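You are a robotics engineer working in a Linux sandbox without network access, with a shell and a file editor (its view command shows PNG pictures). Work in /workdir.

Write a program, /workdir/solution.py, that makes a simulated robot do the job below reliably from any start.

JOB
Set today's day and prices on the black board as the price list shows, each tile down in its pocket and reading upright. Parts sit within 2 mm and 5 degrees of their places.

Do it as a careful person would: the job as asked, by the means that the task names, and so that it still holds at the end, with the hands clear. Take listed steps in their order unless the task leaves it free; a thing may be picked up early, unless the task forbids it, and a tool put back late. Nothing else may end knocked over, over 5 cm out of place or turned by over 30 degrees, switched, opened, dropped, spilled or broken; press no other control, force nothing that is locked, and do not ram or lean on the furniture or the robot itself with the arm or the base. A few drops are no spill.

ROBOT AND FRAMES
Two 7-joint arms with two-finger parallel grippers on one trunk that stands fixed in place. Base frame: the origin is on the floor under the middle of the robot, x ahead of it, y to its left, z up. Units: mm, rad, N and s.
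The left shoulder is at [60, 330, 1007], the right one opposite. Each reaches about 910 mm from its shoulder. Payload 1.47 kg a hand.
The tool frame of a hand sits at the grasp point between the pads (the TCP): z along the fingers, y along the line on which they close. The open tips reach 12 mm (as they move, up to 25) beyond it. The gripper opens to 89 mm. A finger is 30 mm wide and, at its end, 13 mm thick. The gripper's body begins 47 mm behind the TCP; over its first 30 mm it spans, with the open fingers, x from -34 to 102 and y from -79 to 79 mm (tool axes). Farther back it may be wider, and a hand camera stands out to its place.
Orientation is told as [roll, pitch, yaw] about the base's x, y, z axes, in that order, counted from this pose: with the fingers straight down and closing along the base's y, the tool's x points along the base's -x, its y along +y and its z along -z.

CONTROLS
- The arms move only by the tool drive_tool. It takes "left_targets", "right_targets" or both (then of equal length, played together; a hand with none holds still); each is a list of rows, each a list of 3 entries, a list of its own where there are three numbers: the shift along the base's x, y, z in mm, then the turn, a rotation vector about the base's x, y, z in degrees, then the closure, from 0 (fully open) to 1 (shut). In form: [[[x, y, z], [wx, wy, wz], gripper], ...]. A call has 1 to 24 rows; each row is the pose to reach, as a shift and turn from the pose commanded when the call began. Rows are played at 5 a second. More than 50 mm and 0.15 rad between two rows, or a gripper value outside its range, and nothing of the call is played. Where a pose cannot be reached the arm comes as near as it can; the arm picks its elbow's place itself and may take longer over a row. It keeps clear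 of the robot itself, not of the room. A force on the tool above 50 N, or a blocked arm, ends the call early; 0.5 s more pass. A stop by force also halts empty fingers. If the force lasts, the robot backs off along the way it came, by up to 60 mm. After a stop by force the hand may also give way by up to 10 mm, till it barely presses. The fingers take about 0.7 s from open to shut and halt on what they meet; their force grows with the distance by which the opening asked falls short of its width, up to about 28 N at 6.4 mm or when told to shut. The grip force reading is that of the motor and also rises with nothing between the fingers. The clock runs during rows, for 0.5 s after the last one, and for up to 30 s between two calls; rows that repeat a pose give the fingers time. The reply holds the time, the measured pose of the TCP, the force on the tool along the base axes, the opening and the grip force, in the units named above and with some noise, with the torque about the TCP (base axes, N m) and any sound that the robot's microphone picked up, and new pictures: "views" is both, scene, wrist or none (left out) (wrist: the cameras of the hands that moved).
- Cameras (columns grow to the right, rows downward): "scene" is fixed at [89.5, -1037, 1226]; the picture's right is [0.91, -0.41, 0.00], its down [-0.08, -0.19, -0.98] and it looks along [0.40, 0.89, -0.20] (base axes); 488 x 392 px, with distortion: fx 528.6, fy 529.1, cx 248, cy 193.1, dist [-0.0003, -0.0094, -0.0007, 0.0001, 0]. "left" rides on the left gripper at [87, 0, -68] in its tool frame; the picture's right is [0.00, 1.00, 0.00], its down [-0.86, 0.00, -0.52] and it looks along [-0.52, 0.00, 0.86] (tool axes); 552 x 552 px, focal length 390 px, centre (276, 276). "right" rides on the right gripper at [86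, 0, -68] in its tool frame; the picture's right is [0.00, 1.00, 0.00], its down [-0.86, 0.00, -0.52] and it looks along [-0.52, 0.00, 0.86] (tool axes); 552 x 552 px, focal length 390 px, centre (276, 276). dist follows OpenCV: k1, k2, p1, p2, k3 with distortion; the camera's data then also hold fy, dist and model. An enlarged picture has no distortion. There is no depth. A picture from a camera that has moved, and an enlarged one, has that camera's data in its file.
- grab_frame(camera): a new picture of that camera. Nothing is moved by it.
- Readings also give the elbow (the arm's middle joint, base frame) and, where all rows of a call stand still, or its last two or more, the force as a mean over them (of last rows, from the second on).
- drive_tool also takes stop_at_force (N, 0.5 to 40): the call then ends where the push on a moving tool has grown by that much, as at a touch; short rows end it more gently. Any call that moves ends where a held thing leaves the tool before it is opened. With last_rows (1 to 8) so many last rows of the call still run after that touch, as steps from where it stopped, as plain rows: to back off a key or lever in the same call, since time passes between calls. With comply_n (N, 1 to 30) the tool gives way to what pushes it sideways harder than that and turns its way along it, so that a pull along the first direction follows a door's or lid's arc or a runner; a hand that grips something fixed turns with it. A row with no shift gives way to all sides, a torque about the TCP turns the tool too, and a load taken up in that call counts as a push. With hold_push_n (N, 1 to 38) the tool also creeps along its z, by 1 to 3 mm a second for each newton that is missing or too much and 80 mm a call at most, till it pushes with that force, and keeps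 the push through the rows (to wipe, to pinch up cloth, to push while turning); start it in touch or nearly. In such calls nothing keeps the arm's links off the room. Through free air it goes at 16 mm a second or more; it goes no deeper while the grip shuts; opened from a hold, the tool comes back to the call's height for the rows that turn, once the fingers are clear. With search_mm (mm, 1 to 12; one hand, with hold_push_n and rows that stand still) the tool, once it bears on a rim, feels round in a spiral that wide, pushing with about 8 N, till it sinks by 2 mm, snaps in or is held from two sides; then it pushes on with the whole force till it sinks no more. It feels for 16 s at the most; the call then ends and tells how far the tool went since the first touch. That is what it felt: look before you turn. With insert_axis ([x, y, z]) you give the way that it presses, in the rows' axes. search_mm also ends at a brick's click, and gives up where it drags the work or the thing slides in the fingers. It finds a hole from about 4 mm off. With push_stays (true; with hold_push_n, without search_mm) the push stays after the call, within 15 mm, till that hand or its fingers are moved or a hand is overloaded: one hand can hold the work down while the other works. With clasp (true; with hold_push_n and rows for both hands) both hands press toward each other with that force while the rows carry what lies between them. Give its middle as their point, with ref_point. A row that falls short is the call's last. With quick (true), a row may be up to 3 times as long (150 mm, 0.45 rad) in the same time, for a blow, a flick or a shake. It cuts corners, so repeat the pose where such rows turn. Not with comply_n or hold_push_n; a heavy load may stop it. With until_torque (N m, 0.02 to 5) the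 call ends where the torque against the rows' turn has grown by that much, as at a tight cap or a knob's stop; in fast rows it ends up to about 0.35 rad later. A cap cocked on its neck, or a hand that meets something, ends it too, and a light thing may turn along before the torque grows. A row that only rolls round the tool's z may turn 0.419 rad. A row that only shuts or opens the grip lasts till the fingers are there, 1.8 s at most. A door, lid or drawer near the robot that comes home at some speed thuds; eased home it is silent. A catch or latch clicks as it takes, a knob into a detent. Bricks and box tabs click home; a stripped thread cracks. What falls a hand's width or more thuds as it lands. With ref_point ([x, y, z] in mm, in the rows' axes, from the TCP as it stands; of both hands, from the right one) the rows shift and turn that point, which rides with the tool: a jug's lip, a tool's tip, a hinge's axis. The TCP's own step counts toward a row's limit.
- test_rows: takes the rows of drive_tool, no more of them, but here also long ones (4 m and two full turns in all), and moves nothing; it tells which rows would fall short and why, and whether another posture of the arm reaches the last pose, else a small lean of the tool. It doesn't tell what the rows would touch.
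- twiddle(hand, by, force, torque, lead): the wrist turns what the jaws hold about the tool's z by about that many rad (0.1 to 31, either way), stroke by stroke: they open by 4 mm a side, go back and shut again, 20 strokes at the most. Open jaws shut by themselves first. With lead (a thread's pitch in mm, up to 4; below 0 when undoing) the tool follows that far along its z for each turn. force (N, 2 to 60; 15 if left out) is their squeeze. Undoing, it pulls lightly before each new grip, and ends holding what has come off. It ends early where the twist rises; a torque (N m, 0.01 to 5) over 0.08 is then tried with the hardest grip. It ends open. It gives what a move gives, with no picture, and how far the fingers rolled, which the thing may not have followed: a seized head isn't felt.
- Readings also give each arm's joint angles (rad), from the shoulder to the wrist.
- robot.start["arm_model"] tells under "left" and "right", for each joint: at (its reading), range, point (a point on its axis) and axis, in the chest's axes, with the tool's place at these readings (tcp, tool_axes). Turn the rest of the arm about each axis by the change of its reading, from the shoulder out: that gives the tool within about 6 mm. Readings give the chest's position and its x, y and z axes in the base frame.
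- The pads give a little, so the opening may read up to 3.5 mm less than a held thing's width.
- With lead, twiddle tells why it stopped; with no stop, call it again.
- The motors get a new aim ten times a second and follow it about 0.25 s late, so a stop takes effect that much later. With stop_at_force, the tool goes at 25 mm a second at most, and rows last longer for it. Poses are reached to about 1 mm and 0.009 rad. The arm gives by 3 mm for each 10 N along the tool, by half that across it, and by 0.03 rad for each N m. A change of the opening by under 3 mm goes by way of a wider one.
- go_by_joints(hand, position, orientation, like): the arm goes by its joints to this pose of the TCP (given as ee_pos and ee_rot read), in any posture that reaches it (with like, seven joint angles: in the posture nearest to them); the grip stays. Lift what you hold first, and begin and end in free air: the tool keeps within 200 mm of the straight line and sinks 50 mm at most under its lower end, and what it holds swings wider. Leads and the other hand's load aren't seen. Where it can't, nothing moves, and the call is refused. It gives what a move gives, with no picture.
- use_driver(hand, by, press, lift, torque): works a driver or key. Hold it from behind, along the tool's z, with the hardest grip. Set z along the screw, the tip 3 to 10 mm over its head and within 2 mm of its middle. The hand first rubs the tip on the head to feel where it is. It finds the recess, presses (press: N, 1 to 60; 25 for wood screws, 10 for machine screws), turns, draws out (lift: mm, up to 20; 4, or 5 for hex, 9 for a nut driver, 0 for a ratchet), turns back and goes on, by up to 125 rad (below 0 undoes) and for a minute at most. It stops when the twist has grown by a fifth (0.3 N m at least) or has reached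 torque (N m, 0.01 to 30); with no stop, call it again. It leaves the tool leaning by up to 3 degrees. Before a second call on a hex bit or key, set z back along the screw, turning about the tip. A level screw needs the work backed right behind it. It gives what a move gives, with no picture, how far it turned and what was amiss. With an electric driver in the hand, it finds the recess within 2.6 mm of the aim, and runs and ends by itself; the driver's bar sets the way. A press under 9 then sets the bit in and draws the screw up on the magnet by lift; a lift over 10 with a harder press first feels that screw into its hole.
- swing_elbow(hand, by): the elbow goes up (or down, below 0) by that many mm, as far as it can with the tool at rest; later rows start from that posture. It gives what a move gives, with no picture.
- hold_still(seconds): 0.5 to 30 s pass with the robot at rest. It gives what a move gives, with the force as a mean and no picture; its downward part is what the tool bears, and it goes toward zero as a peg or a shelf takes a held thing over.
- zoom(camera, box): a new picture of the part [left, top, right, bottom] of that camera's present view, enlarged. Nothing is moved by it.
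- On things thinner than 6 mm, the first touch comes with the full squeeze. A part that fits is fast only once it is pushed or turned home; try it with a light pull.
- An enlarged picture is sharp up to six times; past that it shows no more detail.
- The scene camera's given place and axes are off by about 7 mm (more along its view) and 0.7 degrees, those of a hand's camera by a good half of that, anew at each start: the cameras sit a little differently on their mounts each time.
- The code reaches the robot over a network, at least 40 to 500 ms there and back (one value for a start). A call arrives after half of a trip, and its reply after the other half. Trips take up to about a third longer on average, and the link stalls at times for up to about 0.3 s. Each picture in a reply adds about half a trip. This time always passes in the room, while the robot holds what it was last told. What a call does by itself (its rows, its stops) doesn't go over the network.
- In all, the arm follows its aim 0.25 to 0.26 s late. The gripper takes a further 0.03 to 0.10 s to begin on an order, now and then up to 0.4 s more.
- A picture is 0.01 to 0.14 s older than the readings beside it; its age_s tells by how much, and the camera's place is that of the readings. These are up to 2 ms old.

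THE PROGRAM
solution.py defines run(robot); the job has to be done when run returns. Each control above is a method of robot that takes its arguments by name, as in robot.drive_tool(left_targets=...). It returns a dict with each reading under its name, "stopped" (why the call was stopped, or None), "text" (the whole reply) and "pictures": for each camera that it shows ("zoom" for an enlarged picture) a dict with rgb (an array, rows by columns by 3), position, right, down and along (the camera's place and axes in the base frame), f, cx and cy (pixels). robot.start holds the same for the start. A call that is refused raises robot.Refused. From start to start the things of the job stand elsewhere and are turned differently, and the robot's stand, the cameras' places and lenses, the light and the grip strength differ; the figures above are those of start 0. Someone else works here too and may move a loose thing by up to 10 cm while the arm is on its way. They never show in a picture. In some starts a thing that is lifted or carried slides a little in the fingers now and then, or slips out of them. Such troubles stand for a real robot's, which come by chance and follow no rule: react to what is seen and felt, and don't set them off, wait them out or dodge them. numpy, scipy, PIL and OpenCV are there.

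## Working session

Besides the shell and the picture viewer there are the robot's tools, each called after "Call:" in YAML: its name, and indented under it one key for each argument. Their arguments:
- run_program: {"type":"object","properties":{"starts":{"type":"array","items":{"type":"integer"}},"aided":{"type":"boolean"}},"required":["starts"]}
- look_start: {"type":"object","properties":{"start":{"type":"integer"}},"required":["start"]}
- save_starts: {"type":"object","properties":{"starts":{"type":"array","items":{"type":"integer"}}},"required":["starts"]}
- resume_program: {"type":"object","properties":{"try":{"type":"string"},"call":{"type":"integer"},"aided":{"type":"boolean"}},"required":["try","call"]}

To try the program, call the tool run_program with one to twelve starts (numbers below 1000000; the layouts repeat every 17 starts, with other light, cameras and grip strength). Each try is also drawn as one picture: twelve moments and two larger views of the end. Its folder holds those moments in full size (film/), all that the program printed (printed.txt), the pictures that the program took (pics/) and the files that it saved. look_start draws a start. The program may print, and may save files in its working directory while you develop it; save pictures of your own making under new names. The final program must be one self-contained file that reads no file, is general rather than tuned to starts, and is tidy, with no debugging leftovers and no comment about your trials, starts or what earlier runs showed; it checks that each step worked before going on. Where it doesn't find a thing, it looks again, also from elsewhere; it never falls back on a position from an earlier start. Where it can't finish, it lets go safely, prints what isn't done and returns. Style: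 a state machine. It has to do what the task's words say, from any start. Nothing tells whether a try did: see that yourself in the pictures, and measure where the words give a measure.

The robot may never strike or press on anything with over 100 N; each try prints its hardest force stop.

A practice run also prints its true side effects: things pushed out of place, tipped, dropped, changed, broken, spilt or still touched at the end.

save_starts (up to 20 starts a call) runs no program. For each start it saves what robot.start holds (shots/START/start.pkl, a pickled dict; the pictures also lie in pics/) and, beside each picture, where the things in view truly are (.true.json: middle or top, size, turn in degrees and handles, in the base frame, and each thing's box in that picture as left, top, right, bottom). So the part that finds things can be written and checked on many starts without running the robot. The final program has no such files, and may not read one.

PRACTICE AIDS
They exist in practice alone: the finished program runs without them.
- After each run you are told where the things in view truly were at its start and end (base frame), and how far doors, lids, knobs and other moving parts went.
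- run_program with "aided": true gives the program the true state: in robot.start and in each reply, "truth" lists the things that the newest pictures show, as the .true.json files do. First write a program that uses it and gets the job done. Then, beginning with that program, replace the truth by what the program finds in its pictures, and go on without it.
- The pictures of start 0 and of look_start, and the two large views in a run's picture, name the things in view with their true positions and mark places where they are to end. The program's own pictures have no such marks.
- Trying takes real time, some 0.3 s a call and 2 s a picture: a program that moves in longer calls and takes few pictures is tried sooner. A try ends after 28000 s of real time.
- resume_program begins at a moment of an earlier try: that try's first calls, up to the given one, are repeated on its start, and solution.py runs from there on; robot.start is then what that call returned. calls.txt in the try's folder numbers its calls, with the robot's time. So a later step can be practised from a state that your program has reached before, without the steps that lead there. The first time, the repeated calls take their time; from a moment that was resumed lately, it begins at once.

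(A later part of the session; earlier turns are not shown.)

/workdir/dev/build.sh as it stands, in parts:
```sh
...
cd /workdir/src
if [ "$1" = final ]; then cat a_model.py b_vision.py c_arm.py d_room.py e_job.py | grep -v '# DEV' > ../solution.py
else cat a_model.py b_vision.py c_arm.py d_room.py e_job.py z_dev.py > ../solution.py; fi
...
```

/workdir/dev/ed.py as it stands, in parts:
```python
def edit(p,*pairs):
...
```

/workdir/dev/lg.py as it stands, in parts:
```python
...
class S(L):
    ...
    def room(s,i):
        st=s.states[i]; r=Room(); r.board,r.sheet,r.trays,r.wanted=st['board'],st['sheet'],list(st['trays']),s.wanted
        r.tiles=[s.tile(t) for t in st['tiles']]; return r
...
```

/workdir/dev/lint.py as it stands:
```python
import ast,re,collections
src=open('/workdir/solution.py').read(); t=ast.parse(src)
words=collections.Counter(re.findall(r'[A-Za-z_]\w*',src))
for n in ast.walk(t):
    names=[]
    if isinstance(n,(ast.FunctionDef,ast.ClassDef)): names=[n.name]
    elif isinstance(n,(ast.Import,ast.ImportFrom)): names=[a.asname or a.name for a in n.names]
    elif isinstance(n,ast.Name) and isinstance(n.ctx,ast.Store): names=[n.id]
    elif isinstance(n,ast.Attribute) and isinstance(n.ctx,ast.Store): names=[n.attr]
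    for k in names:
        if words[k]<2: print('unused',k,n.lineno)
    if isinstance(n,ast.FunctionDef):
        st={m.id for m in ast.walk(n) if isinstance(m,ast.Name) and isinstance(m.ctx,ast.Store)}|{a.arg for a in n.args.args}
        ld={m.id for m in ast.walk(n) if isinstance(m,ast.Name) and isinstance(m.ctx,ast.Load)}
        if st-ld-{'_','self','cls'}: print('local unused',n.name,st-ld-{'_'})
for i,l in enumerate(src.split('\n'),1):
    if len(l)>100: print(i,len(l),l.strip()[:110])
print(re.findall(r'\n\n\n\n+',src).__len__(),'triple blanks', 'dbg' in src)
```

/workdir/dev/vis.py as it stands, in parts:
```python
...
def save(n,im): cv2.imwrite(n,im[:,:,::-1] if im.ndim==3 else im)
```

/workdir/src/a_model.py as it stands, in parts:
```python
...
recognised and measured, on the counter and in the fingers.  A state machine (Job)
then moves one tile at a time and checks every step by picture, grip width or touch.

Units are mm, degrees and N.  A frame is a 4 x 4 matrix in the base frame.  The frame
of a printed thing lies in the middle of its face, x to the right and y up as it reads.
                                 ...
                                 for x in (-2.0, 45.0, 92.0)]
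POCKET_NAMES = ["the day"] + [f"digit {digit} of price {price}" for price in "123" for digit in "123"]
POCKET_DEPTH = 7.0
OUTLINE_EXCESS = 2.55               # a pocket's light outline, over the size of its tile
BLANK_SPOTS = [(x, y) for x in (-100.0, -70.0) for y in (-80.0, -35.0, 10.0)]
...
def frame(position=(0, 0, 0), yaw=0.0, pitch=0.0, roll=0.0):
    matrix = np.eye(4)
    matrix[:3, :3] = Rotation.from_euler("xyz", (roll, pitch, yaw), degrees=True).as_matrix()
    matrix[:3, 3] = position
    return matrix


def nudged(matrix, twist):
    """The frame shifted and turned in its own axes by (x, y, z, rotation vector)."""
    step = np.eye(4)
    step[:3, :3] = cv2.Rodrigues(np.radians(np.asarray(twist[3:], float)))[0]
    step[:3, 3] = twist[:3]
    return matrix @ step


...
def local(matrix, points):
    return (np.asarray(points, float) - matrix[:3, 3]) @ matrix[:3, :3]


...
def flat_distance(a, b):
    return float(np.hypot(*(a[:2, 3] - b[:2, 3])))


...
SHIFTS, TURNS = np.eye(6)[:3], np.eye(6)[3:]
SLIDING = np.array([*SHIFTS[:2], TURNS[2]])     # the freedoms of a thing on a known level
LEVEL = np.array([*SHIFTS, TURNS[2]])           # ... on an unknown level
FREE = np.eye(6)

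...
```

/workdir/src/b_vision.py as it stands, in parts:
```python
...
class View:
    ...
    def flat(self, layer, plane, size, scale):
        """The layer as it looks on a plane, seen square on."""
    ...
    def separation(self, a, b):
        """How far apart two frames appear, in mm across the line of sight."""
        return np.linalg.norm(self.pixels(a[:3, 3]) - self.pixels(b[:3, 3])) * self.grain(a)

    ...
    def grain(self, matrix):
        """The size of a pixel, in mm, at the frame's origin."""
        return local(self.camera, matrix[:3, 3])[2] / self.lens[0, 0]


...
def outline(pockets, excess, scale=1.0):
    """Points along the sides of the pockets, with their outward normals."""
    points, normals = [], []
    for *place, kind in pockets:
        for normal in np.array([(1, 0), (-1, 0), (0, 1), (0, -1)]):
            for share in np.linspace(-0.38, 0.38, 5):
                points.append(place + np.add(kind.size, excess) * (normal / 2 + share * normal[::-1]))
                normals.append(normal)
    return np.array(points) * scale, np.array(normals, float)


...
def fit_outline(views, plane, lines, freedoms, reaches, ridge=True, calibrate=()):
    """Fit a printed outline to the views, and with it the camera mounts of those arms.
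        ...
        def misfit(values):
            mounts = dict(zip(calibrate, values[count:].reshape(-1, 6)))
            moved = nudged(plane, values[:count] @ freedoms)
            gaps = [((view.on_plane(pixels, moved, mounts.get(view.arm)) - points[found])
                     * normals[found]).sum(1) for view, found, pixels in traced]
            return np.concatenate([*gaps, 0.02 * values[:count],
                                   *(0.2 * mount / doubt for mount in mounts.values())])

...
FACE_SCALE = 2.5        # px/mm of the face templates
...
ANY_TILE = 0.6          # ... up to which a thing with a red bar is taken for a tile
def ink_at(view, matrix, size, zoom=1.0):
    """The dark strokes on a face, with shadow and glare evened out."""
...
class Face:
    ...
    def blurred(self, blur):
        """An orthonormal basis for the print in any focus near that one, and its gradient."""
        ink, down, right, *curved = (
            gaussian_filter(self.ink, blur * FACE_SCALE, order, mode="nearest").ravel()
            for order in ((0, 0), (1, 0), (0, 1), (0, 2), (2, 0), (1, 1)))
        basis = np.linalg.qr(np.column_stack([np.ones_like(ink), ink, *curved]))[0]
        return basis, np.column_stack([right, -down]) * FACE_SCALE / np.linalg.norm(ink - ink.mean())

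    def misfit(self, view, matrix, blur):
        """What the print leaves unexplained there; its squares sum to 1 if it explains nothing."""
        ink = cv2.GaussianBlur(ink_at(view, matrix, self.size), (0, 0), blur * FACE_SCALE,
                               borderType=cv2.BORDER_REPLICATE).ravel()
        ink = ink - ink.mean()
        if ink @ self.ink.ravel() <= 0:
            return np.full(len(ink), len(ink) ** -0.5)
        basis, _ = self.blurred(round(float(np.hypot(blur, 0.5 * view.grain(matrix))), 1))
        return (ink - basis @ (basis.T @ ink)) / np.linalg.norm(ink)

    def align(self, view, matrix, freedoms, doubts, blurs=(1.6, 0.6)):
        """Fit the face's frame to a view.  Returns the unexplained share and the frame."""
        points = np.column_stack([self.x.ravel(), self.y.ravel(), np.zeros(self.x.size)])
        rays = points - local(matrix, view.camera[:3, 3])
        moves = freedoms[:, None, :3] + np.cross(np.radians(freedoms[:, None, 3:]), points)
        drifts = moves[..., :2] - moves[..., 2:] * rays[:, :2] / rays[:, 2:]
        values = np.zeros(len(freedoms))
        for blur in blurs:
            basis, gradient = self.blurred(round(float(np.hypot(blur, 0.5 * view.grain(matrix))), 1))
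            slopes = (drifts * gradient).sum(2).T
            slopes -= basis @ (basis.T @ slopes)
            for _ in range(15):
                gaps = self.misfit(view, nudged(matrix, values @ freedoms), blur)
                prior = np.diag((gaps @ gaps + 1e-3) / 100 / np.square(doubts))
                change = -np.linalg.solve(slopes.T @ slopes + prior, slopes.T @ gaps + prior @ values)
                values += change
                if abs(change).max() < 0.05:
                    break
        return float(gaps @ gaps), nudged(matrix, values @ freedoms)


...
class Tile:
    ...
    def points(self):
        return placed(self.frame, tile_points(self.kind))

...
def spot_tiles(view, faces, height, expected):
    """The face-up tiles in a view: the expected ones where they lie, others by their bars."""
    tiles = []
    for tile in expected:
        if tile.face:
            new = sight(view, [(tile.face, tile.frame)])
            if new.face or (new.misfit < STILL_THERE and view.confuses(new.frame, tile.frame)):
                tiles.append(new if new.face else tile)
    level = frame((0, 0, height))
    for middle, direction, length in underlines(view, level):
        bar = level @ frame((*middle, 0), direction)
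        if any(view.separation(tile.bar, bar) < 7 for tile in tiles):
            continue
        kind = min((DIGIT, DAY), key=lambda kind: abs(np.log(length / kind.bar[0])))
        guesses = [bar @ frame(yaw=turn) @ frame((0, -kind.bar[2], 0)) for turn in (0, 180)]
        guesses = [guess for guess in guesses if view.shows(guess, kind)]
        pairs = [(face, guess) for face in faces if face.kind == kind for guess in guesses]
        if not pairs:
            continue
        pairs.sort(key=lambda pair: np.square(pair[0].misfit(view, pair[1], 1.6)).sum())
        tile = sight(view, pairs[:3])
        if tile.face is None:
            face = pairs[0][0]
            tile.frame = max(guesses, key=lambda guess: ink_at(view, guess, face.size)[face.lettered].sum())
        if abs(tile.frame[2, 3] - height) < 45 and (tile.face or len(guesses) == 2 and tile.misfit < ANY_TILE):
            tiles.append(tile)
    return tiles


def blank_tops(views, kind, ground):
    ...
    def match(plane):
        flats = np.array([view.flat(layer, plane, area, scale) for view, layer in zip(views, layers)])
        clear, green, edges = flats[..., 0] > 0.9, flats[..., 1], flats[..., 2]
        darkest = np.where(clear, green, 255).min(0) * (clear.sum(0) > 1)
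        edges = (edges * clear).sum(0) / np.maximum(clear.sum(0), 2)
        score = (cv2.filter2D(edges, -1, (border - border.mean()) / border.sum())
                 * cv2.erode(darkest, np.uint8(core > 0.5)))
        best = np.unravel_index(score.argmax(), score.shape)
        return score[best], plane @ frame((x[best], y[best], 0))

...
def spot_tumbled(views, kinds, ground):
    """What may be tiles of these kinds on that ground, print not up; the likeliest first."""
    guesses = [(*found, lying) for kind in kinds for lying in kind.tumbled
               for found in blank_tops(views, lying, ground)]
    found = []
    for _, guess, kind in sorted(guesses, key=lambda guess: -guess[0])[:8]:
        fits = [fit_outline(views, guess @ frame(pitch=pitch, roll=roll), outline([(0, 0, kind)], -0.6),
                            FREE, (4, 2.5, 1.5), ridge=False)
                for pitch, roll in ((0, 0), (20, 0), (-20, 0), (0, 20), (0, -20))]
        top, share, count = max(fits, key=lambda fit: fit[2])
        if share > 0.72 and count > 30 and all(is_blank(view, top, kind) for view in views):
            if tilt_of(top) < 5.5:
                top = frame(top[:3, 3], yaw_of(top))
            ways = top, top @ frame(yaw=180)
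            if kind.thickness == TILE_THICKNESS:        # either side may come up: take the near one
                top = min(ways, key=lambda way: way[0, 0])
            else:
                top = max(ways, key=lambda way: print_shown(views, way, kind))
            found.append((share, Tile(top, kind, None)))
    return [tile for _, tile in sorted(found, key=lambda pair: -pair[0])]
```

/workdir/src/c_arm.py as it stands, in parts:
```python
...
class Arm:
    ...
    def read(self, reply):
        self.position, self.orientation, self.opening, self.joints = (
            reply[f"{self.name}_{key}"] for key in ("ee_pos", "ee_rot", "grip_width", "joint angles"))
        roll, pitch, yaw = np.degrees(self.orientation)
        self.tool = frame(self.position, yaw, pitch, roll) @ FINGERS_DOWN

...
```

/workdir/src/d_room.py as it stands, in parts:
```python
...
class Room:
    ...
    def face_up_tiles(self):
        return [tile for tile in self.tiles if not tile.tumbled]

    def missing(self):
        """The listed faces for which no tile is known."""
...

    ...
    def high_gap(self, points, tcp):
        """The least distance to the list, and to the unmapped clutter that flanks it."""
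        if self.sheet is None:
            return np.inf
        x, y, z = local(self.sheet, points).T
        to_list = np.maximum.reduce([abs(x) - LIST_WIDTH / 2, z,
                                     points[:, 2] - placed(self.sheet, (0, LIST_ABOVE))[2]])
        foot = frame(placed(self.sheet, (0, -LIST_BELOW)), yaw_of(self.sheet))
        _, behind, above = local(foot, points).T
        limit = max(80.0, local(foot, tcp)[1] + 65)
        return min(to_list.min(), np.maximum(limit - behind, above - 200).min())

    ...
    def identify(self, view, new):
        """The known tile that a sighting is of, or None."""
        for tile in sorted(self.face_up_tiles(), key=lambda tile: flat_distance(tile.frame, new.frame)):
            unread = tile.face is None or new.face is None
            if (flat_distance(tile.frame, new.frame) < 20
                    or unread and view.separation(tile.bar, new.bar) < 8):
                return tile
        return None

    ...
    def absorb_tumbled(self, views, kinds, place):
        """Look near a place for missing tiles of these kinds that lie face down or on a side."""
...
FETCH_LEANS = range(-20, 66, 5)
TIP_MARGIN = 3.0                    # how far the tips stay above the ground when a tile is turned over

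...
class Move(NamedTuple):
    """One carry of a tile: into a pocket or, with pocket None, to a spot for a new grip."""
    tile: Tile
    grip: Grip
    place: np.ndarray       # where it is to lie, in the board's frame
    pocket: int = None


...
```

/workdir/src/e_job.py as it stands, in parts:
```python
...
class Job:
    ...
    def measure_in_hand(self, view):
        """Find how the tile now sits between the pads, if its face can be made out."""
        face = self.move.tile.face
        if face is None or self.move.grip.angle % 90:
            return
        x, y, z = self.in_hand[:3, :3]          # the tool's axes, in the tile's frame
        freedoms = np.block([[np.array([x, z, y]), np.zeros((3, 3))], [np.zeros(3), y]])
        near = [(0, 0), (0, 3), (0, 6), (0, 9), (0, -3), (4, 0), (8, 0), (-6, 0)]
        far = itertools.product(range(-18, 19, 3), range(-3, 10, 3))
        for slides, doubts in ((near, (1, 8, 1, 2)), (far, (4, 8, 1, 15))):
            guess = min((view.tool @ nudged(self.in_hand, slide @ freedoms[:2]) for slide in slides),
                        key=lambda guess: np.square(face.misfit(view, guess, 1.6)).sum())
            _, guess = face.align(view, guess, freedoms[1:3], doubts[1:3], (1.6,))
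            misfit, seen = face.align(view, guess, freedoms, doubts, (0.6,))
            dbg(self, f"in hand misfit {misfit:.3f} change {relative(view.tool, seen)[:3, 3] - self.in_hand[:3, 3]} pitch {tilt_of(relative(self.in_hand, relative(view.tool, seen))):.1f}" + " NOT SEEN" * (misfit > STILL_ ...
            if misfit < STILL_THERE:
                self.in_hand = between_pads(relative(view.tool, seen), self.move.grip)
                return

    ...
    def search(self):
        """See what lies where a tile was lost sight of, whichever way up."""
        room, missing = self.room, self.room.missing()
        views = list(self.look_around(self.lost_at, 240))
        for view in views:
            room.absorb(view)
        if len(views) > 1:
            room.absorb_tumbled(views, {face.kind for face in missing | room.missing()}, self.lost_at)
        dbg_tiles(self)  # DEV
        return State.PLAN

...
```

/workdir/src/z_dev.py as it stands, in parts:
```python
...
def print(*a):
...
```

```bash
cd /workdir; cp -r src dev/src_v3; cd dev; cat > /tmp/e1.py <<'EOF'
from ed import edit
edit('a_model.py',
('''then moves one tile at a time and checks every step by picture, grip width or touch.
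''','''then moves one tile at a time and checks every step by picture, grip width or touch.
A tile that was moved or dropped is sought again and, if it has tumbled, turned back up.
'''),
('''POCKET_NAMES = ["the day"] + [f"digit {digit} of price {price}" for price in "123" for digit in "123"]
''','''POCKET_NAMES = ["the day"] + [f"digit {digit} of price {price}"
                              for price in "123" for digit in "123"]
'''),
('''SLIDING = np.array([*SHIFTS[:2], TURNS[2]])     # the freedoms of a thing on a known level
LEVEL = np.array([*SHIFTS, TURNS[2]])           # ... on an unknown level
''','''LEVEL = np.array([*SHIFTS, TURNS[2]])       # the freedoms of a thing that lies level
'''))
edit('b_vision.py',
('''    for *place, kind in pockets:
        for normal in np.array([(1, 0), (-1, 0), (0, 1), (0, -1)]):
            for share in np.linspace(-0.38, 0.38, 5):
                points.append(place + np.add(kind.size, excess) * (normal / 2 + share * normal[::-1]))
''','''    for *place, kind in pockets:
        size = np.add(kind.size, excess)
        for normal in np.array([(1, 0), (-1, 0), (0, 1), (0, -1)]):
            for share in np.linspace(-0.38, 0.38, 5):
                points.append(place + size * (normal / 2 + share * normal[::-1]))
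'''),
('''        return basis, np.column_stack([right, -down]) * FACE_SCALE / np.linalg.norm(ink - ink.mean())

''','''        gradient = np.column_stack([right, -down]) * FACE_SCALE
        return basis, gradient / np.linalg.norm(ink - ink.mean())

    def as_seen(self, view, matrix, blur):
        """The same, with the blur of the view's own pixels added."""
        return self.blurred(round(float(np.hypot(blur, 0.5 * view.grain(matrix))), 1))

'''),
('''        basis, _ = self.blurred(round(float(np.hypot(blur, 0.5 * view.grain(matrix))), 1))
''','''        basis, _ = self.as_seen(view, matrix, blur)
'''),
('''            basis, gradient = self.blurred(round(float(np.hypot(blur, 0.5 * view.grain(matrix))), 1))
''','''            basis, gradient = self.as_seen(view, matrix, blur)
'''),
('''                change = -np.linalg.solve(slopes.T @ slopes + prior, slopes.T @ gaps + prior @ values)
''','''                change = -np.linalg.solve(slopes.T @ slopes + prior,
                                          slopes.T @ gaps + prior @ values)
'''),
('''            tile.frame = max(guesses, key=lambda guess: ink_at(view, guess, face.size)[face.lettered].sum())
        if abs(tile.frame[2, 3] - height) < 45 and (tile.face or len(guesses) == 2 and tile.misfit < ANY_TILE):
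''','''            inks = [ink_at(view, guess, face.size)[face.lettered].sum() for guess in guesses]
            tile.frame = guesses[np.argmax(inks)]
        is_tile = tile.face or (len(guesses) == 2 and tile.misfit < ANY_TILE)
        if is_tile and abs(tile.frame[2, 3] - height) < 45:
'''),
('''        flats = np.array([view.flat(layer, plane, area, scale) for view, layer in zip(views, layers)])
''','''        flats = np.array([view.flat(layer, plane, area, scale)
                          for view, layer in zip(views, layers)])
'''),
('''        fits = [fit_outline(views, guess @ frame(pitch=pitch, roll=roll), outline([(0, 0, kind)], -0.6),
                            FREE, (4, 2.5, 1.5), ridge=False)
''','''        lines = outline([(0, 0, kind)], -0.6)
        fits = [fit_outline(views, guess @ frame(pitch=pitch, roll=roll), lines, FREE,
                            (4, 2.5, 1.5), ridge=False)
'''))
edit('c_arm.py',
('''        self.position, self.orientation, self.opening, self.joints = (
            reply[f"{self.name}_{key}"] for key in ("ee_pos", "ee_rot", "grip_width", "joint angles"))
''','''        self.position, self.orientation, self.opening, self.joints = (
            reply[f"{self.name}_{key}"]
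            for key in ("ee_pos", "ee_rot", "grip_width", "joint angles"))
'''))
edit('d_room.py',
("x, y, z = local(self.sheet, points).T","x, _, z = local(self.sheet, points).T"),
('''        for tile in sorted(self.face_up_tiles(), key=lambda tile: flat_distance(tile.frame, new.frame)):
            unread = tile.face is None or new.face is None
            if (flat_distance(tile.frame, new.frame) < 20
                    or unread and view.separation(tile.bar, new.bar) < 8):
                return tile
''','''        distances = {tile: flat_distance(tile.frame, new.frame) for tile in self.face_up_tiles()}
        for tile in sorted(distances, key=distances.get):
            unread = tile.face is None or new.face is None
            if distances[tile] < 20 or (unread and view.separation(tile.bar, new.bar) < 8):
                return tile
'''),
("# how far the tips stay above the ground when a tile is turned over","# of the tips above the ground, in turning a tile over"),
('''"""One carry of a tile: into a pocket or, with pocket None, to a spot for a new grip."""''',
 '''"""One carry of a tile: into a pocket or, with pocket None, to a spot to be gripped anew."""'''))
edit('e_job.py',
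('''            guess = min((view.tool @ nudged(self.in_hand, slide @ freedoms[:2]) for slide in slides),
                        key=lambda guess: np.square(face.misfit(view, guess, 1.6)).sum())
''','''            guesses = [view.tool @ nudged(self.in_hand, slide @ freedoms[:2]) for slide in slides]
            guess = min(guesses, key=lambda guess: np.square(face.misfit(view, guess, 1.6)).sum())
'''),
('''            room.absorb_tumbled(views, {face.kind for face in missing | room.missing()}, self.lost_at)
''','''            kinds = {face.kind for face in missing | room.missing()}
            room.absorb_tumbled(views, kinds, self.lost_at)
'''))
EOF
python3 /tmp/e1.py 2>&1 || PYTHONPATH=. python3 /tmp/e1.py; cd ..; dev/build.sh final; python3 dev/lint.py; grep -n "dbg\|DEV\|truth" solution.py
```

```text
Traceback (most recent call last):
  File "/tmp/e1.py", line 1, in <module>
    from ed import edit
ModuleNotFoundError: No module named 'ed'
1851 ../solution.py
unused find_board 1501
unused read_list 1513
unused plan 1606
unused approach 1632
unused inspect 1643
unused grasp 1660
unused relocate 1735
unused insert 1747
unused put_aside 1760
unused set_down 1785
unused recover 1802
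unused search 1809
unused verify 1820
unused finish 1833
0 triple blanks False
```

Call:
run_program:
  starts: [49,50,51,52,53,54]

```text
start 49: the program ran to its end; ended at 504 s after 210 calls; force stops 0; side effects: none; picture: runs/019_start49/film.png
truly, at the start (base frame, mm): black price board middle [676.0, 81.0, 849.0], turned -85.0 degrees; tuesday tile middle [679.0, 428.0, 853.0], turned 103.0 degrees; number one tile middle [667.0, 576.0, 849.0], turned 164.0 degrees; number four tile middle [856.0, -322.0, 849.0], turned 85.0 degrees; number five tile middle [617.0, -173.0, 853.0], turned -99.0 degrees; number two tile middle [752.0, 522.0, 849.0], turned 0.0 degrees; number three tile middle [682.0, -344.0, 853.0], turned -167.0 degrees; number seven tile middle [690.0, 329.0, 853.0], turned 82.0 degrees; number two tile middle [775.0, -313.0, 853.0], turned -64.0 degrees; number five tile middle [576.0, 543.0, 849.0], turned 129.0 degrees; number four tile middle [695.0, -462.0, 849.0], turned 95.0 degrees; number eight tile middle [615.0, 301.0, 853.0], turned -6.0 degrees; friday tile middle [620.0, -247.0, 853.0], turned -79.0 degrees
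truly, at the end (base frame, mm): black price board middle [676.0, 81.0, 849.0], turned -85.0 degrees; tuesday tile middle [770.0, 11.0, 861.0], turned -85.0 degrees; number one tile middle [705.0, 86.0, 861.0], turned -85.0 degrees; number four tile middle [711.0, 38.0, 861.0], turned -85.0 degrees; number five tile middle [715.0, -9.0, 861.0], turned -84.0 degrees; number two tile middle [650.0, 81.0, 861.0], turned -85.0 degrees; number three tile middle [655.0, 33.0, 861.0], turned -85.0 degrees; number seven tile middle [658.0, -13.0, 861.0], turned -85.0 degrees; number two tile middle [595.0, 76.0, 861.0], turned -85.0 degrees; number five tile middle [599.0, 28.0, 861.0], turned -85.0 degrees; number four tile middle [604.0, -19.0, 861.0], turned -85.0 degrees; number eight tile middle [615.0, 301.0, 853.0], turned -6.0 degrees; green parts tray middle [692.0, 375.0, 846.0], turned -90.0 degrees; friday tile middle [620.0, -247.0, 853.0], turned -79.0 degrees; number six tile middle [690.0, -291.0, 853.0], turned -80.0 degrees; grey parts tray middle [692.0, -245.0, 846.0], turned -90.0 degrees
The day and all prices are set.

start 50: the program ran to its end; ended at 463 s after 185 calls; force stops 0; side effects: none; picture: runs/019_start50/film.png
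truly, at the start (base frame, mm): black price board middle [611.0, 35.0, 849.0], turned -86.0 degrees; tuesday tile middle [490.0, 351.0, 849.0], turned 90.0 degrees; number one tile middle [674.0, 531.0, 849.0], turned -74.0 degrees; number four tile middle [730.0, -373.0, 853.0], turned 97.0 degrees; number five tile middle [550.0, -148.0, 849.0], turned 95.0 degrees; number two tile middle [814.0, 415.0, 849.0], turned 46.0 degrees; number three tile middle [486.0, -152.0, 849.0], turned -167.0 degrees; number seven tile middle [626.0, 251.0, 853.0], turned -77.0 degrees; number two tile middle [741.0, -235.0, 853.0], turned 89.0 degrees; number five tile middle [583.0, 350.0, 853.0], turned 129.0 degrees; number four tile middle [644.0, -285.0, 853.0], turned 159.0 degrees; number eight tile middle [565.0, 251.0, 853.0], turned -6.0 degrees; green parts tray middle [642.0, 325.0, 846.0], turned -90.0 degrees; number zero tile middle [717.0, 283.0, 853.0], turned -75.0 degrees
truly, at the end (base frame, mm): black price board middle [611.0, 35.0, 849.0], turned -86.0 degrees; tuesday tile middle [704.0, -36.0, 861.0], turned -86.0 degrees; number one tile middle [641.0, 39.0, 861.0], turned -86.0 degrees; number four tile middle [644.0, -8.0, 861.0], turned -86.0 degrees; number five tile middle [532.0, -16.0, 861.0], turned -86.0 degrees; number two tile middle [585.0, 35.0, 861.0], turned -86.0 degrees; number three tile middle [589.0, -13.0, 861.0], turned -85.0 degrees; number seven tile middle [592.0, -60.0, 861.0], turned -86.0 degrees; number two tile middle [529.0, 31.0, 861.0], turned -86.0 degrees; number five tile middle [649.0, -55.0, 861.0], turned -86.0 degrees; number four tile middle [537.0, -64.0, 861.0], turned -86.0 degrees; friday tile middle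 [570.0, -297.0, 853.0], turned -79.0 degrees; number six tile middle [640.0, -341.0, 853.0], turned -80.0 degrees; number eight tile middle [565.0, 251.0, 853.0], turned -6.0 degrees; green parts tray middle [642.0, 325.0, 846.0], turned -90.0 degrees; grey parts tray middle [642.0, -295.0, 846.0], turned -90.0 degrees
The day and all prices are set.

start 51: the program ran to its end; ended at 542 s after 223 calls; force stops 0; side effects: none; picture: runs/019_start51/film.png
truly, at the start (base frame, mm): black price board middle [646.0, 113.0, 849.0], turned -87.0 degrees; tuesday tile middle [643.0, 470.0, 853.0], turned -84.0 degrees; number one tile middle [479.0, 324.0, 849.0], turned 164.0 degrees; number four tile middle [708.0, -162.0, 853.0], turned -160.0 degrees; number five tile middle [482.0, -203.0, 849.0], turned -100.0 degrees; number two tile middle [820.0, 363.0, 849.0], turned 80.0 degrees; number three tile middle [702.0, -292.0, 853.0], turned -82.0 degrees; number seven tile middle [547.0, 414.0, 853.0], turned -119.0 degrees; number two tile middle [880.0, -185.0, 849.0], turned -9.0 degrees; number five tile middle [652.0, 606.0, 849.0], turned 40.0 degrees; number four tile middle [630.0, -102.0, 853.0], turned -155.0 degrees; friday tile middle [570.0, -197.0, 853.0], turned -79.0 degrees; number six tile middle [640.0, -241.0, 853.0], turned -80.0 degrees; grey parts tray middle [642.0, -195.0, 846.0], turned -90.0 degrees; number eight tile middle [565.0, 351.0, 853.0], turned -6.0 degrees
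truly, at the end (base frame, mm): black price board middle [646.0, 113.0, 849.0], turned -87.0 degrees; tuesday tile middle [736.0, 39.0, 861.0], turned -87.0 degrees; number one tile middle [675.0, 117.0, 861.0], turned -87.0 degrees; number four tile middle [569.0, 16.0, 861.0], turned -87.0 degrees; number five tile middle [680.0, 23.0, 861.0], turned -87.0 degrees; number two tile middle [619.0, 114.0, 861.0], turned -87.0 degrees; number three tile middle [622.0, 66.0, 861.0], turned -88.0 degrees; number seven tile middle [624.0, 20.0, 861.0], turned -87.0 degrees; number two tile middle [564.0, 111.0, 861.0], turned -87.0 degrees; number five tile middle [565.0, 64.0, 861.0], turned -87.0 degrees; number four tile middle [678.0, 69.0, 861.0], turned -87.0 degrees; green parts tray middle [642.0, 425.0, 846.0], turned -90.0 degrees; friday tile middle [570.0, -197.0, 853.0], turned -79.0 degrees; number six tile middle [640.0, -241.0, 853.0], turned -80.0 degrees; grey parts tray middle [642.0, -195.0, 846.0], turned -90.0 degrees
GRASP: the tile slipped out of the fingers
The day and all prices are set.

start 52: the program ran to its end; ended at 551 s after 220 calls; force stops 0; side effects: none; picture: runs/019_start52/film.png
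truly, at the start (base frame, mm): black price board middle [661.0, -32.0, 849.0], turned -94.0 degrees; tuesday tile middle [685.0, 378.0, 853.0], turned -176.0 degrees; number one tile middle [622.0, 298.0, 853.0], turned 179.0 degrees; number four tile middle [770.0, -420.0, 853.0], turned -173.0 degrees; number five tile middle [679.0, -324.0, 853.0], turned -137.0 degrees; number two tile middle [782.0, 176.0, 853.0], turned 175.0 degrees; number three tile middle [558.0, -487.0, 849.0], turned 53.0 degrees; number seven tile middle [690.0, 229.0, 853.0], turned 82.0 degrees; number two tile middle [761.0, -334.0, 853.0], turned -81.0 degrees; number five tile middle [540.0, 278.0, 849.0], turned 0.0 degrees; number four tile middle [755.0, -272.0, 853.0], turned 6.0 degrees; number eight tile middle [615.0, 201.0, 853.0], turned -6.0 degrees
truly, at the end (base frame, mm): black price board middle [661.0, -32.0, 849.0], turned -94.0 degrees; tuesday tile middle [741.0, -116.0, 861.0], turned -94.0 degrees; number one tile middle [692.0, -32.0, 861.0], turned -94.0 degrees; number four tile middle [573.0, -118.0, 861.0], turned -94.0 degrees; number five tile middle [575.0, -71.0, 861.0], turned -94.0 degrees; number two tile middle [579.0, -25.0, 861.0], turned -95.0 degrees; number three tile middle [631.0, -76.0, 861.0], turned -94.0 degrees; number seven tile middle [628.0, -122.0, 861.0], turned -95.0 degrees; number two tile middle [636.0, -28.0, 861.0], turned -94.0 degrees; number five tile middle [684.0, -127.0, 861.0], turned -94.0 degrees; number four tile middle [688.0, -80.0, 861.0], turned -95.0 degrees; friday tile middle [620.0, -347.0, 853.0], turned -79.0 degrees; number six tile middle [690.0, -391.0, 853.0], turned -80.0 degrees; grey parts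 tray middle [692.0, -345.0, 846.0], turned -90.0 degrees; number eight tile middle [615.0, 201.0, 853.0], turned -6.0 degrees; green parts tray middle [692.0, 275.0, 846.0], turned -90.0 degrees
The fingers closed to 0.0 mm, not on the tile's sides.
The day and all prices are set.

start 53: the program ran to its end; ended at 582 s after 213 calls; force stops 0; side effects: none; picture: runs/019_start53/film.png
truly, at the start (base frame, mm): black price board middle [597.0, 28.0, 849.0], turned 88.0 degrees; tuesday tile middle [677.0, 480.0, 849.0], turned 26.0 degrees; number one tile middle [548.0, 510.0, 849.0], turned -21.0 degrees; number four tile middle [815.0, -292.0, 849.0], turned 86.0 degrees; number five tile middle [481.0, -423.0, 849.0], turned 143.0 degrees; number two tile middle [742.0, 385.0, 853.0], turned -13.0 degrees; number three tile middle [686.0, -199.0, 853.0], turned 81.0 degrees; number seven tile middle [618.0, 262.0, 853.0], turned 40.0 degrees; number two tile middle [882.0, -289.0, 849.0], turned -164.0 degrees; number five tile middle [602.0, 353.0, 853.0], turned 65.0 degrees; number four tile middle [702.0, -401.0, 853.0], turned 75.0 degrees; friday tile middle [562.0, -302.0, 853.0], turned -79.0 degrees; number six tile middle [633.0, -345.0, 853.0], turned -80.0 degrees; grey parts tray middle [634.0, -299.0, 846.0], turned -90.0 degrees; number eight tile middle [565.0, 251.0, 853.0], turned -6.0 degrees
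truly, at the end (base frame, mm): black price board middle [597.0, 28.0, 849.0], turned 88.0 degrees; tuesday tile middle [513.0, 109.0, 861.0], turned 87.0 degrees; number one tile middle [567.0, 26.0, 861.0], turned 87.0 degrees; number four tile middle [683.0, 116.0, 861.0], turned 87.0 degrees; number five tile middle [570.0, 120.0, 861.0], turned 87.0 degrees; number two tile middle [622.0, 24.0, 861.0], turned 88.0 degrees; number three tile middle [624.0, 72.0, 861.0], turned 88.0 degrees; number seven tile middle [626.0, 119.0, 861.0], turned 87.0 degrees; number two tile middle [679.0, 22.0, 861.0], turned 88.0 degrees; number five tile middle [681.0, 69.0, 861.0], turned 87.0 degrees; number four tile middle [568.0, 73.0, 861.0], turned 88.0 degrees; friday tile middle [562.0, -302.0, 853.0], turned -78.0 degrees; number six tile middle [633.0, -345.0, 853.0], turned -79.0 degrees; number eight tile middle [565.0, 251.0, 853.0], turned -6.0 degrees; green parts tray middle [642.0, 325.0, 846.0], turned -90.0 degrees; grey parts tray middle [635.0, -299.0, 846.0], turned -89.0 degrees
The day and all prices are set.

start 54: the program ran to its end; ended at 485 s after 191 calls; force stops 0; side effects: none; picture: runs/019_start54/film.png
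truly, at the start (base frame, mm): black price board middle [591.0, 36.0, 849.0], turned -90.0 degrees; tuesday tile middle [643.0, 420.0, 853.0], turned -84.0 degrees; number one tile middle [628.0, 275.0, 853.0], turned -93.0 degrees; number four tile middle [724.0, -332.0, 853.0], turned 2.0 degrees; number five tile middle [477.0, -345.0, 849.0], turned 164.0 degrees; number two tile middle [816.0, 395.0, 849.0], turned -76.0 degrees; number three tile middle [607.0, -424.0, 849.0], turned -124.0 degrees; number seven tile middle [476.0, 397.0, 849.0], turned 7.0 degrees; number two tile middle [748.0, -186.0, 853.0], turned -161.0 degrees; number five tile middle [702.0, 465.0, 853.0], turned -122.0 degrees; number four tile middle [557.0, -334.0, 853.0], turned -24.0 degrees; friday tile middle [570.0, -247.0, 853.0], turned -79.0 degrees; number six tile middle [640.0, -291.0, 853.0], turned -80.0 degrees; grey parts tray middle [642.0, -245.0, 846.0], turned -90.0 degrees; number eight tile middle [565.0, 301.0, 853.0], turned -6.0 degrees
truly, at the end (base frame, mm): black price board middle [591.0, 36.0, 849.0], turned -90.0 degrees; tuesday tile middle [679.0, -41.0, 861.0], turned -90.0 degrees; number one tile middle [621.0, 38.0, 861.0], turned -90.0 degrees; number four tile middle [621.0, -8.0, 861.0], turned -90.0 degrees; number five tile middle [510.0, -9.0, 861.0], turned -90.0 degrees; number two tile middle [566.0, 39.0, 861.0], turned -90.0 degrees; number three tile middle [566.0, -9.0, 861.0], turned -90.0 degrees; number seven tile middle [565.0, -55.0, 861.0], turned -90.0 degrees; number two tile middle [510.0, 38.0, 861.0], turned -89.0 degrees; number five tile middle [621.0, -56.0, 861.0], turned -90.0 degrees; number four tile middle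 [509.0, -55.0, 861.0], turned -90.0 degrees; number eight tile middle [565.0, 301.0, 853.0], turned -6.0 degrees; green parts tray middle [642.0, 375.0, 846.0], turned -90.0 degrees; friday tile middle [570.0, -247.0, 853.0], turned -79.0 degrees; number six tile middle [640.0, -291.0, 853.0], turned -80.0 degrees; number zero tile middle [717.0, 333.0, 853.0], turned -75.0 degrees
The fingers closed to 0.1 mm, not on the tile's sides.
The day and all prices are set.
```

```bash
cd /workdir; ls runs/019_start53 runs/019_start53/film; cat runs/019_start53/printed.txt; df -h . | tail -1; du -sh runs
```

```text
runs/019_start53:
calls.txt
film
film.png
pics
printed.txt
solution.py

runs/019_start53/film:
00_0s.png
01_27s.png
02_49s.png
03_89s.png
04_122s.png
05_166s.png
06_203s.png
07_264s.png
08_335s.png
09_417s.png
10_491s.png
11_582s.png
The day and all prices are set.
/dev/vda        252G  2.9G   79G   4% /
1.5G	runs
```

View /workdir/runs/019_start53/film.png

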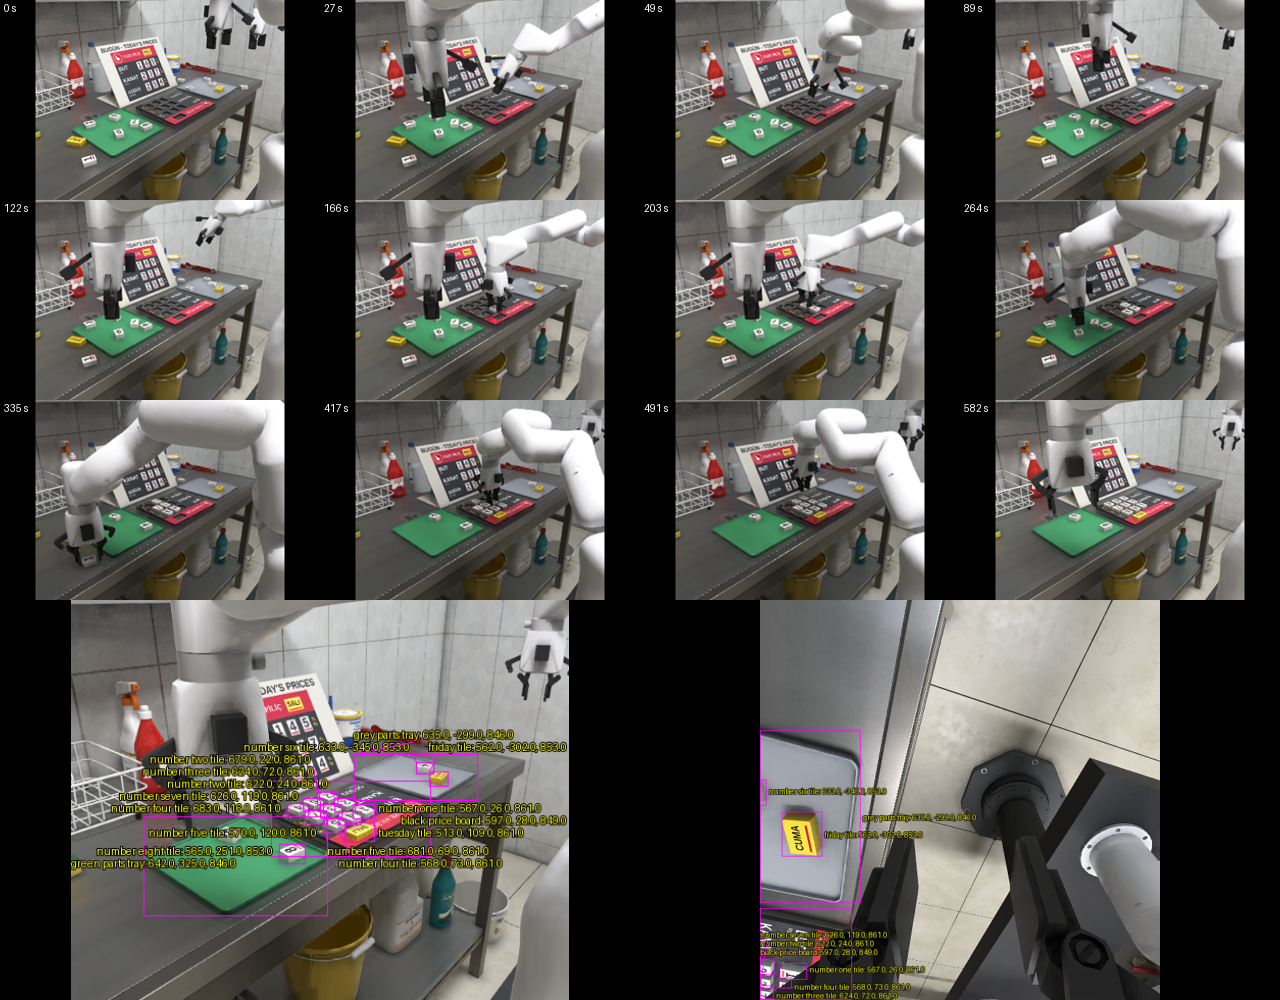

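```bash
cd /workdir; cat > dev/check.py <<'EOF'
import sys, numpy as np
P=[("T",78,86.5)]+[(d,x,y) for y,ds in zip((29.5,-26.5,-82.5),("145","237","254")) for x,d in zip((-2,45,92),ds)]
for line in sys.stdin:
    if not line.strip(): continue
    name,rest=line.split(":"); parts=[p.split() for p in rest.split(";")]
    bx,by,ba=map(float,parts[0]); tiles=[(p[0],*map(float,p[1:])) for p in parts[1:]]
    def ev(a):
        c,s=np.cos(np.radians(a)),np.sin(np.radians(a)); out=[]
        for d,x,y in P:
            q=np.array([bx+c*x-s*y,by+s*x+c*y])
            t=min((t for t in tiles if t[0]==d),key=lambda t:np.hypot(*(q-t[1:3])))
            out.append((np.hypot(*(q-t[1:3])),t[3],abs(t[4]-ba)))
        return np.array(out)
    o=min((ev(ba+e) for e in np.linspace(-.5,.5,11)),key=lambda o:(o[:,0]**2).sum())
    print(name,"worst offset %.1f mm, z %s, worst turn %.0f deg"%(o[:,0].max(),sorted(set(o[:,1].tolist())),o[:,2].max()))
EOF
python3 dev/check.py <<'EOF'
49: 676 81 -85; T 770 11 861 -85; 1 705 86 861 -85; 4 711 38 861 -85; 5 715 -9 861 -84; 2 650 81 861 -85; 3 655 33 861 -85; 7 658 -13 861 -85; 2 595 76 861 -85; 5 599 28 861 -85; 4 604 -19 861 -85
50: 611 35 -86; T 704 -36 861 -86; 1 641 39 861 -86; 4 644 -8 861 -86; 5 532 -16 861 -86; 2 585 35 861 -86; 3 589 -13 861 -85; 7 592 -60 861 -86; 2 529 31 861 -86; 5 649 -55 861 -86; 4 537 -64 861 -86
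51: 646 113 -87; T 736 39 861 -87; 1 675 117 861 -87; 4 569 16 861 -87; 5 680 23 861 -87; 2 619 114 861 -87; 3 622 66 861 -88; 7 624 20 861 -87; 2 564 111 861 -87; 5 565 64 861 -87; 4 678 69 861 -87
52: 661 -32 -94; T 741 -116 861 -94; 1 692 -32 861 -94; 4 573 -118 861 -94; 5 575 -71 861 -94; 2 579 -25 861 -95; 3 631 -76 861 -94; 7 628 -122 861 -95; 2 636 -28 861 -94; 5 684 -127 861 -94; 4 688 -80 861 -95
53: 597 28 88; T 513 109 861 87; 1 567 26 861 87; 4 683 116 861 87; 5 570 120 861 87; 2 622 24 861 88; 3 624 72 861 88; 7 626 119 861 87; 2 679 22 861 88; 5 681 69 861 87; 4 568 73 861 88
54: 591 36 -90; T 679 -41 861 -90; 1 621 38 861 -90; 4 621 -8 861 -90; 5 510 -9 861 -90; 2 566 39 861 -90; 3 566 -9 861 -90; 7 565 -55 861 -90; 2 510 38 861 -89; 5 621 -56 861 -90; 4 509 -55 861 -90
EOF
cat > dev/lastpics.py <<'EOF'
import sys, glob
from PIL import Image, ImageDraw
runs=sys.argv[2:]
W=Image.new('RGB',(460*3,460*((len(runs)+2)//3)))
for i,r in enumerate(runs):
    p=sorted(glob.glob(r+'/pics/*.png'))[-1]
    im=Image.open(p).convert('RGB').resize((460,460)); ImageDraw.Draw(im).text((4,4),r.split('/')[-1]+' '+p.split('/')[-1],fill='yellow')
    W.paste(im,(460*(i%3),460*(i//3)))
W.save(sys.argv[1])
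EOF
python3 dev/lastpics.py dev/last019.png runs/019_start*; ls runs/019_start52/pics | wc -l; grep -n "" runs/019_start52/calls.txt | head -5
```

```text
49 worst offset 1.7 mm, z [861.0], worst turn 1 deg
50 worst offset 1.5 mm, z [861.0], worst turn 1 deg
51 worst offset 1.2 mm, z [861.0], worst turn 1 deg
52 worst offset 1.4 mm, z [861.0], worst turn 1 deg
53 worst offset 1.8 mm, z [861.0], worst turn 1 deg
54 worst offset 1.9 mm, z [861.0], worst turn 1 deg
122
1:1 7.2 s drive_tool
2:2 12.7 s drive_tool
3:3 18.1 s drive_tool
4:4 21.0 s drive_tool
5:5 21.2 s grab_frame
```

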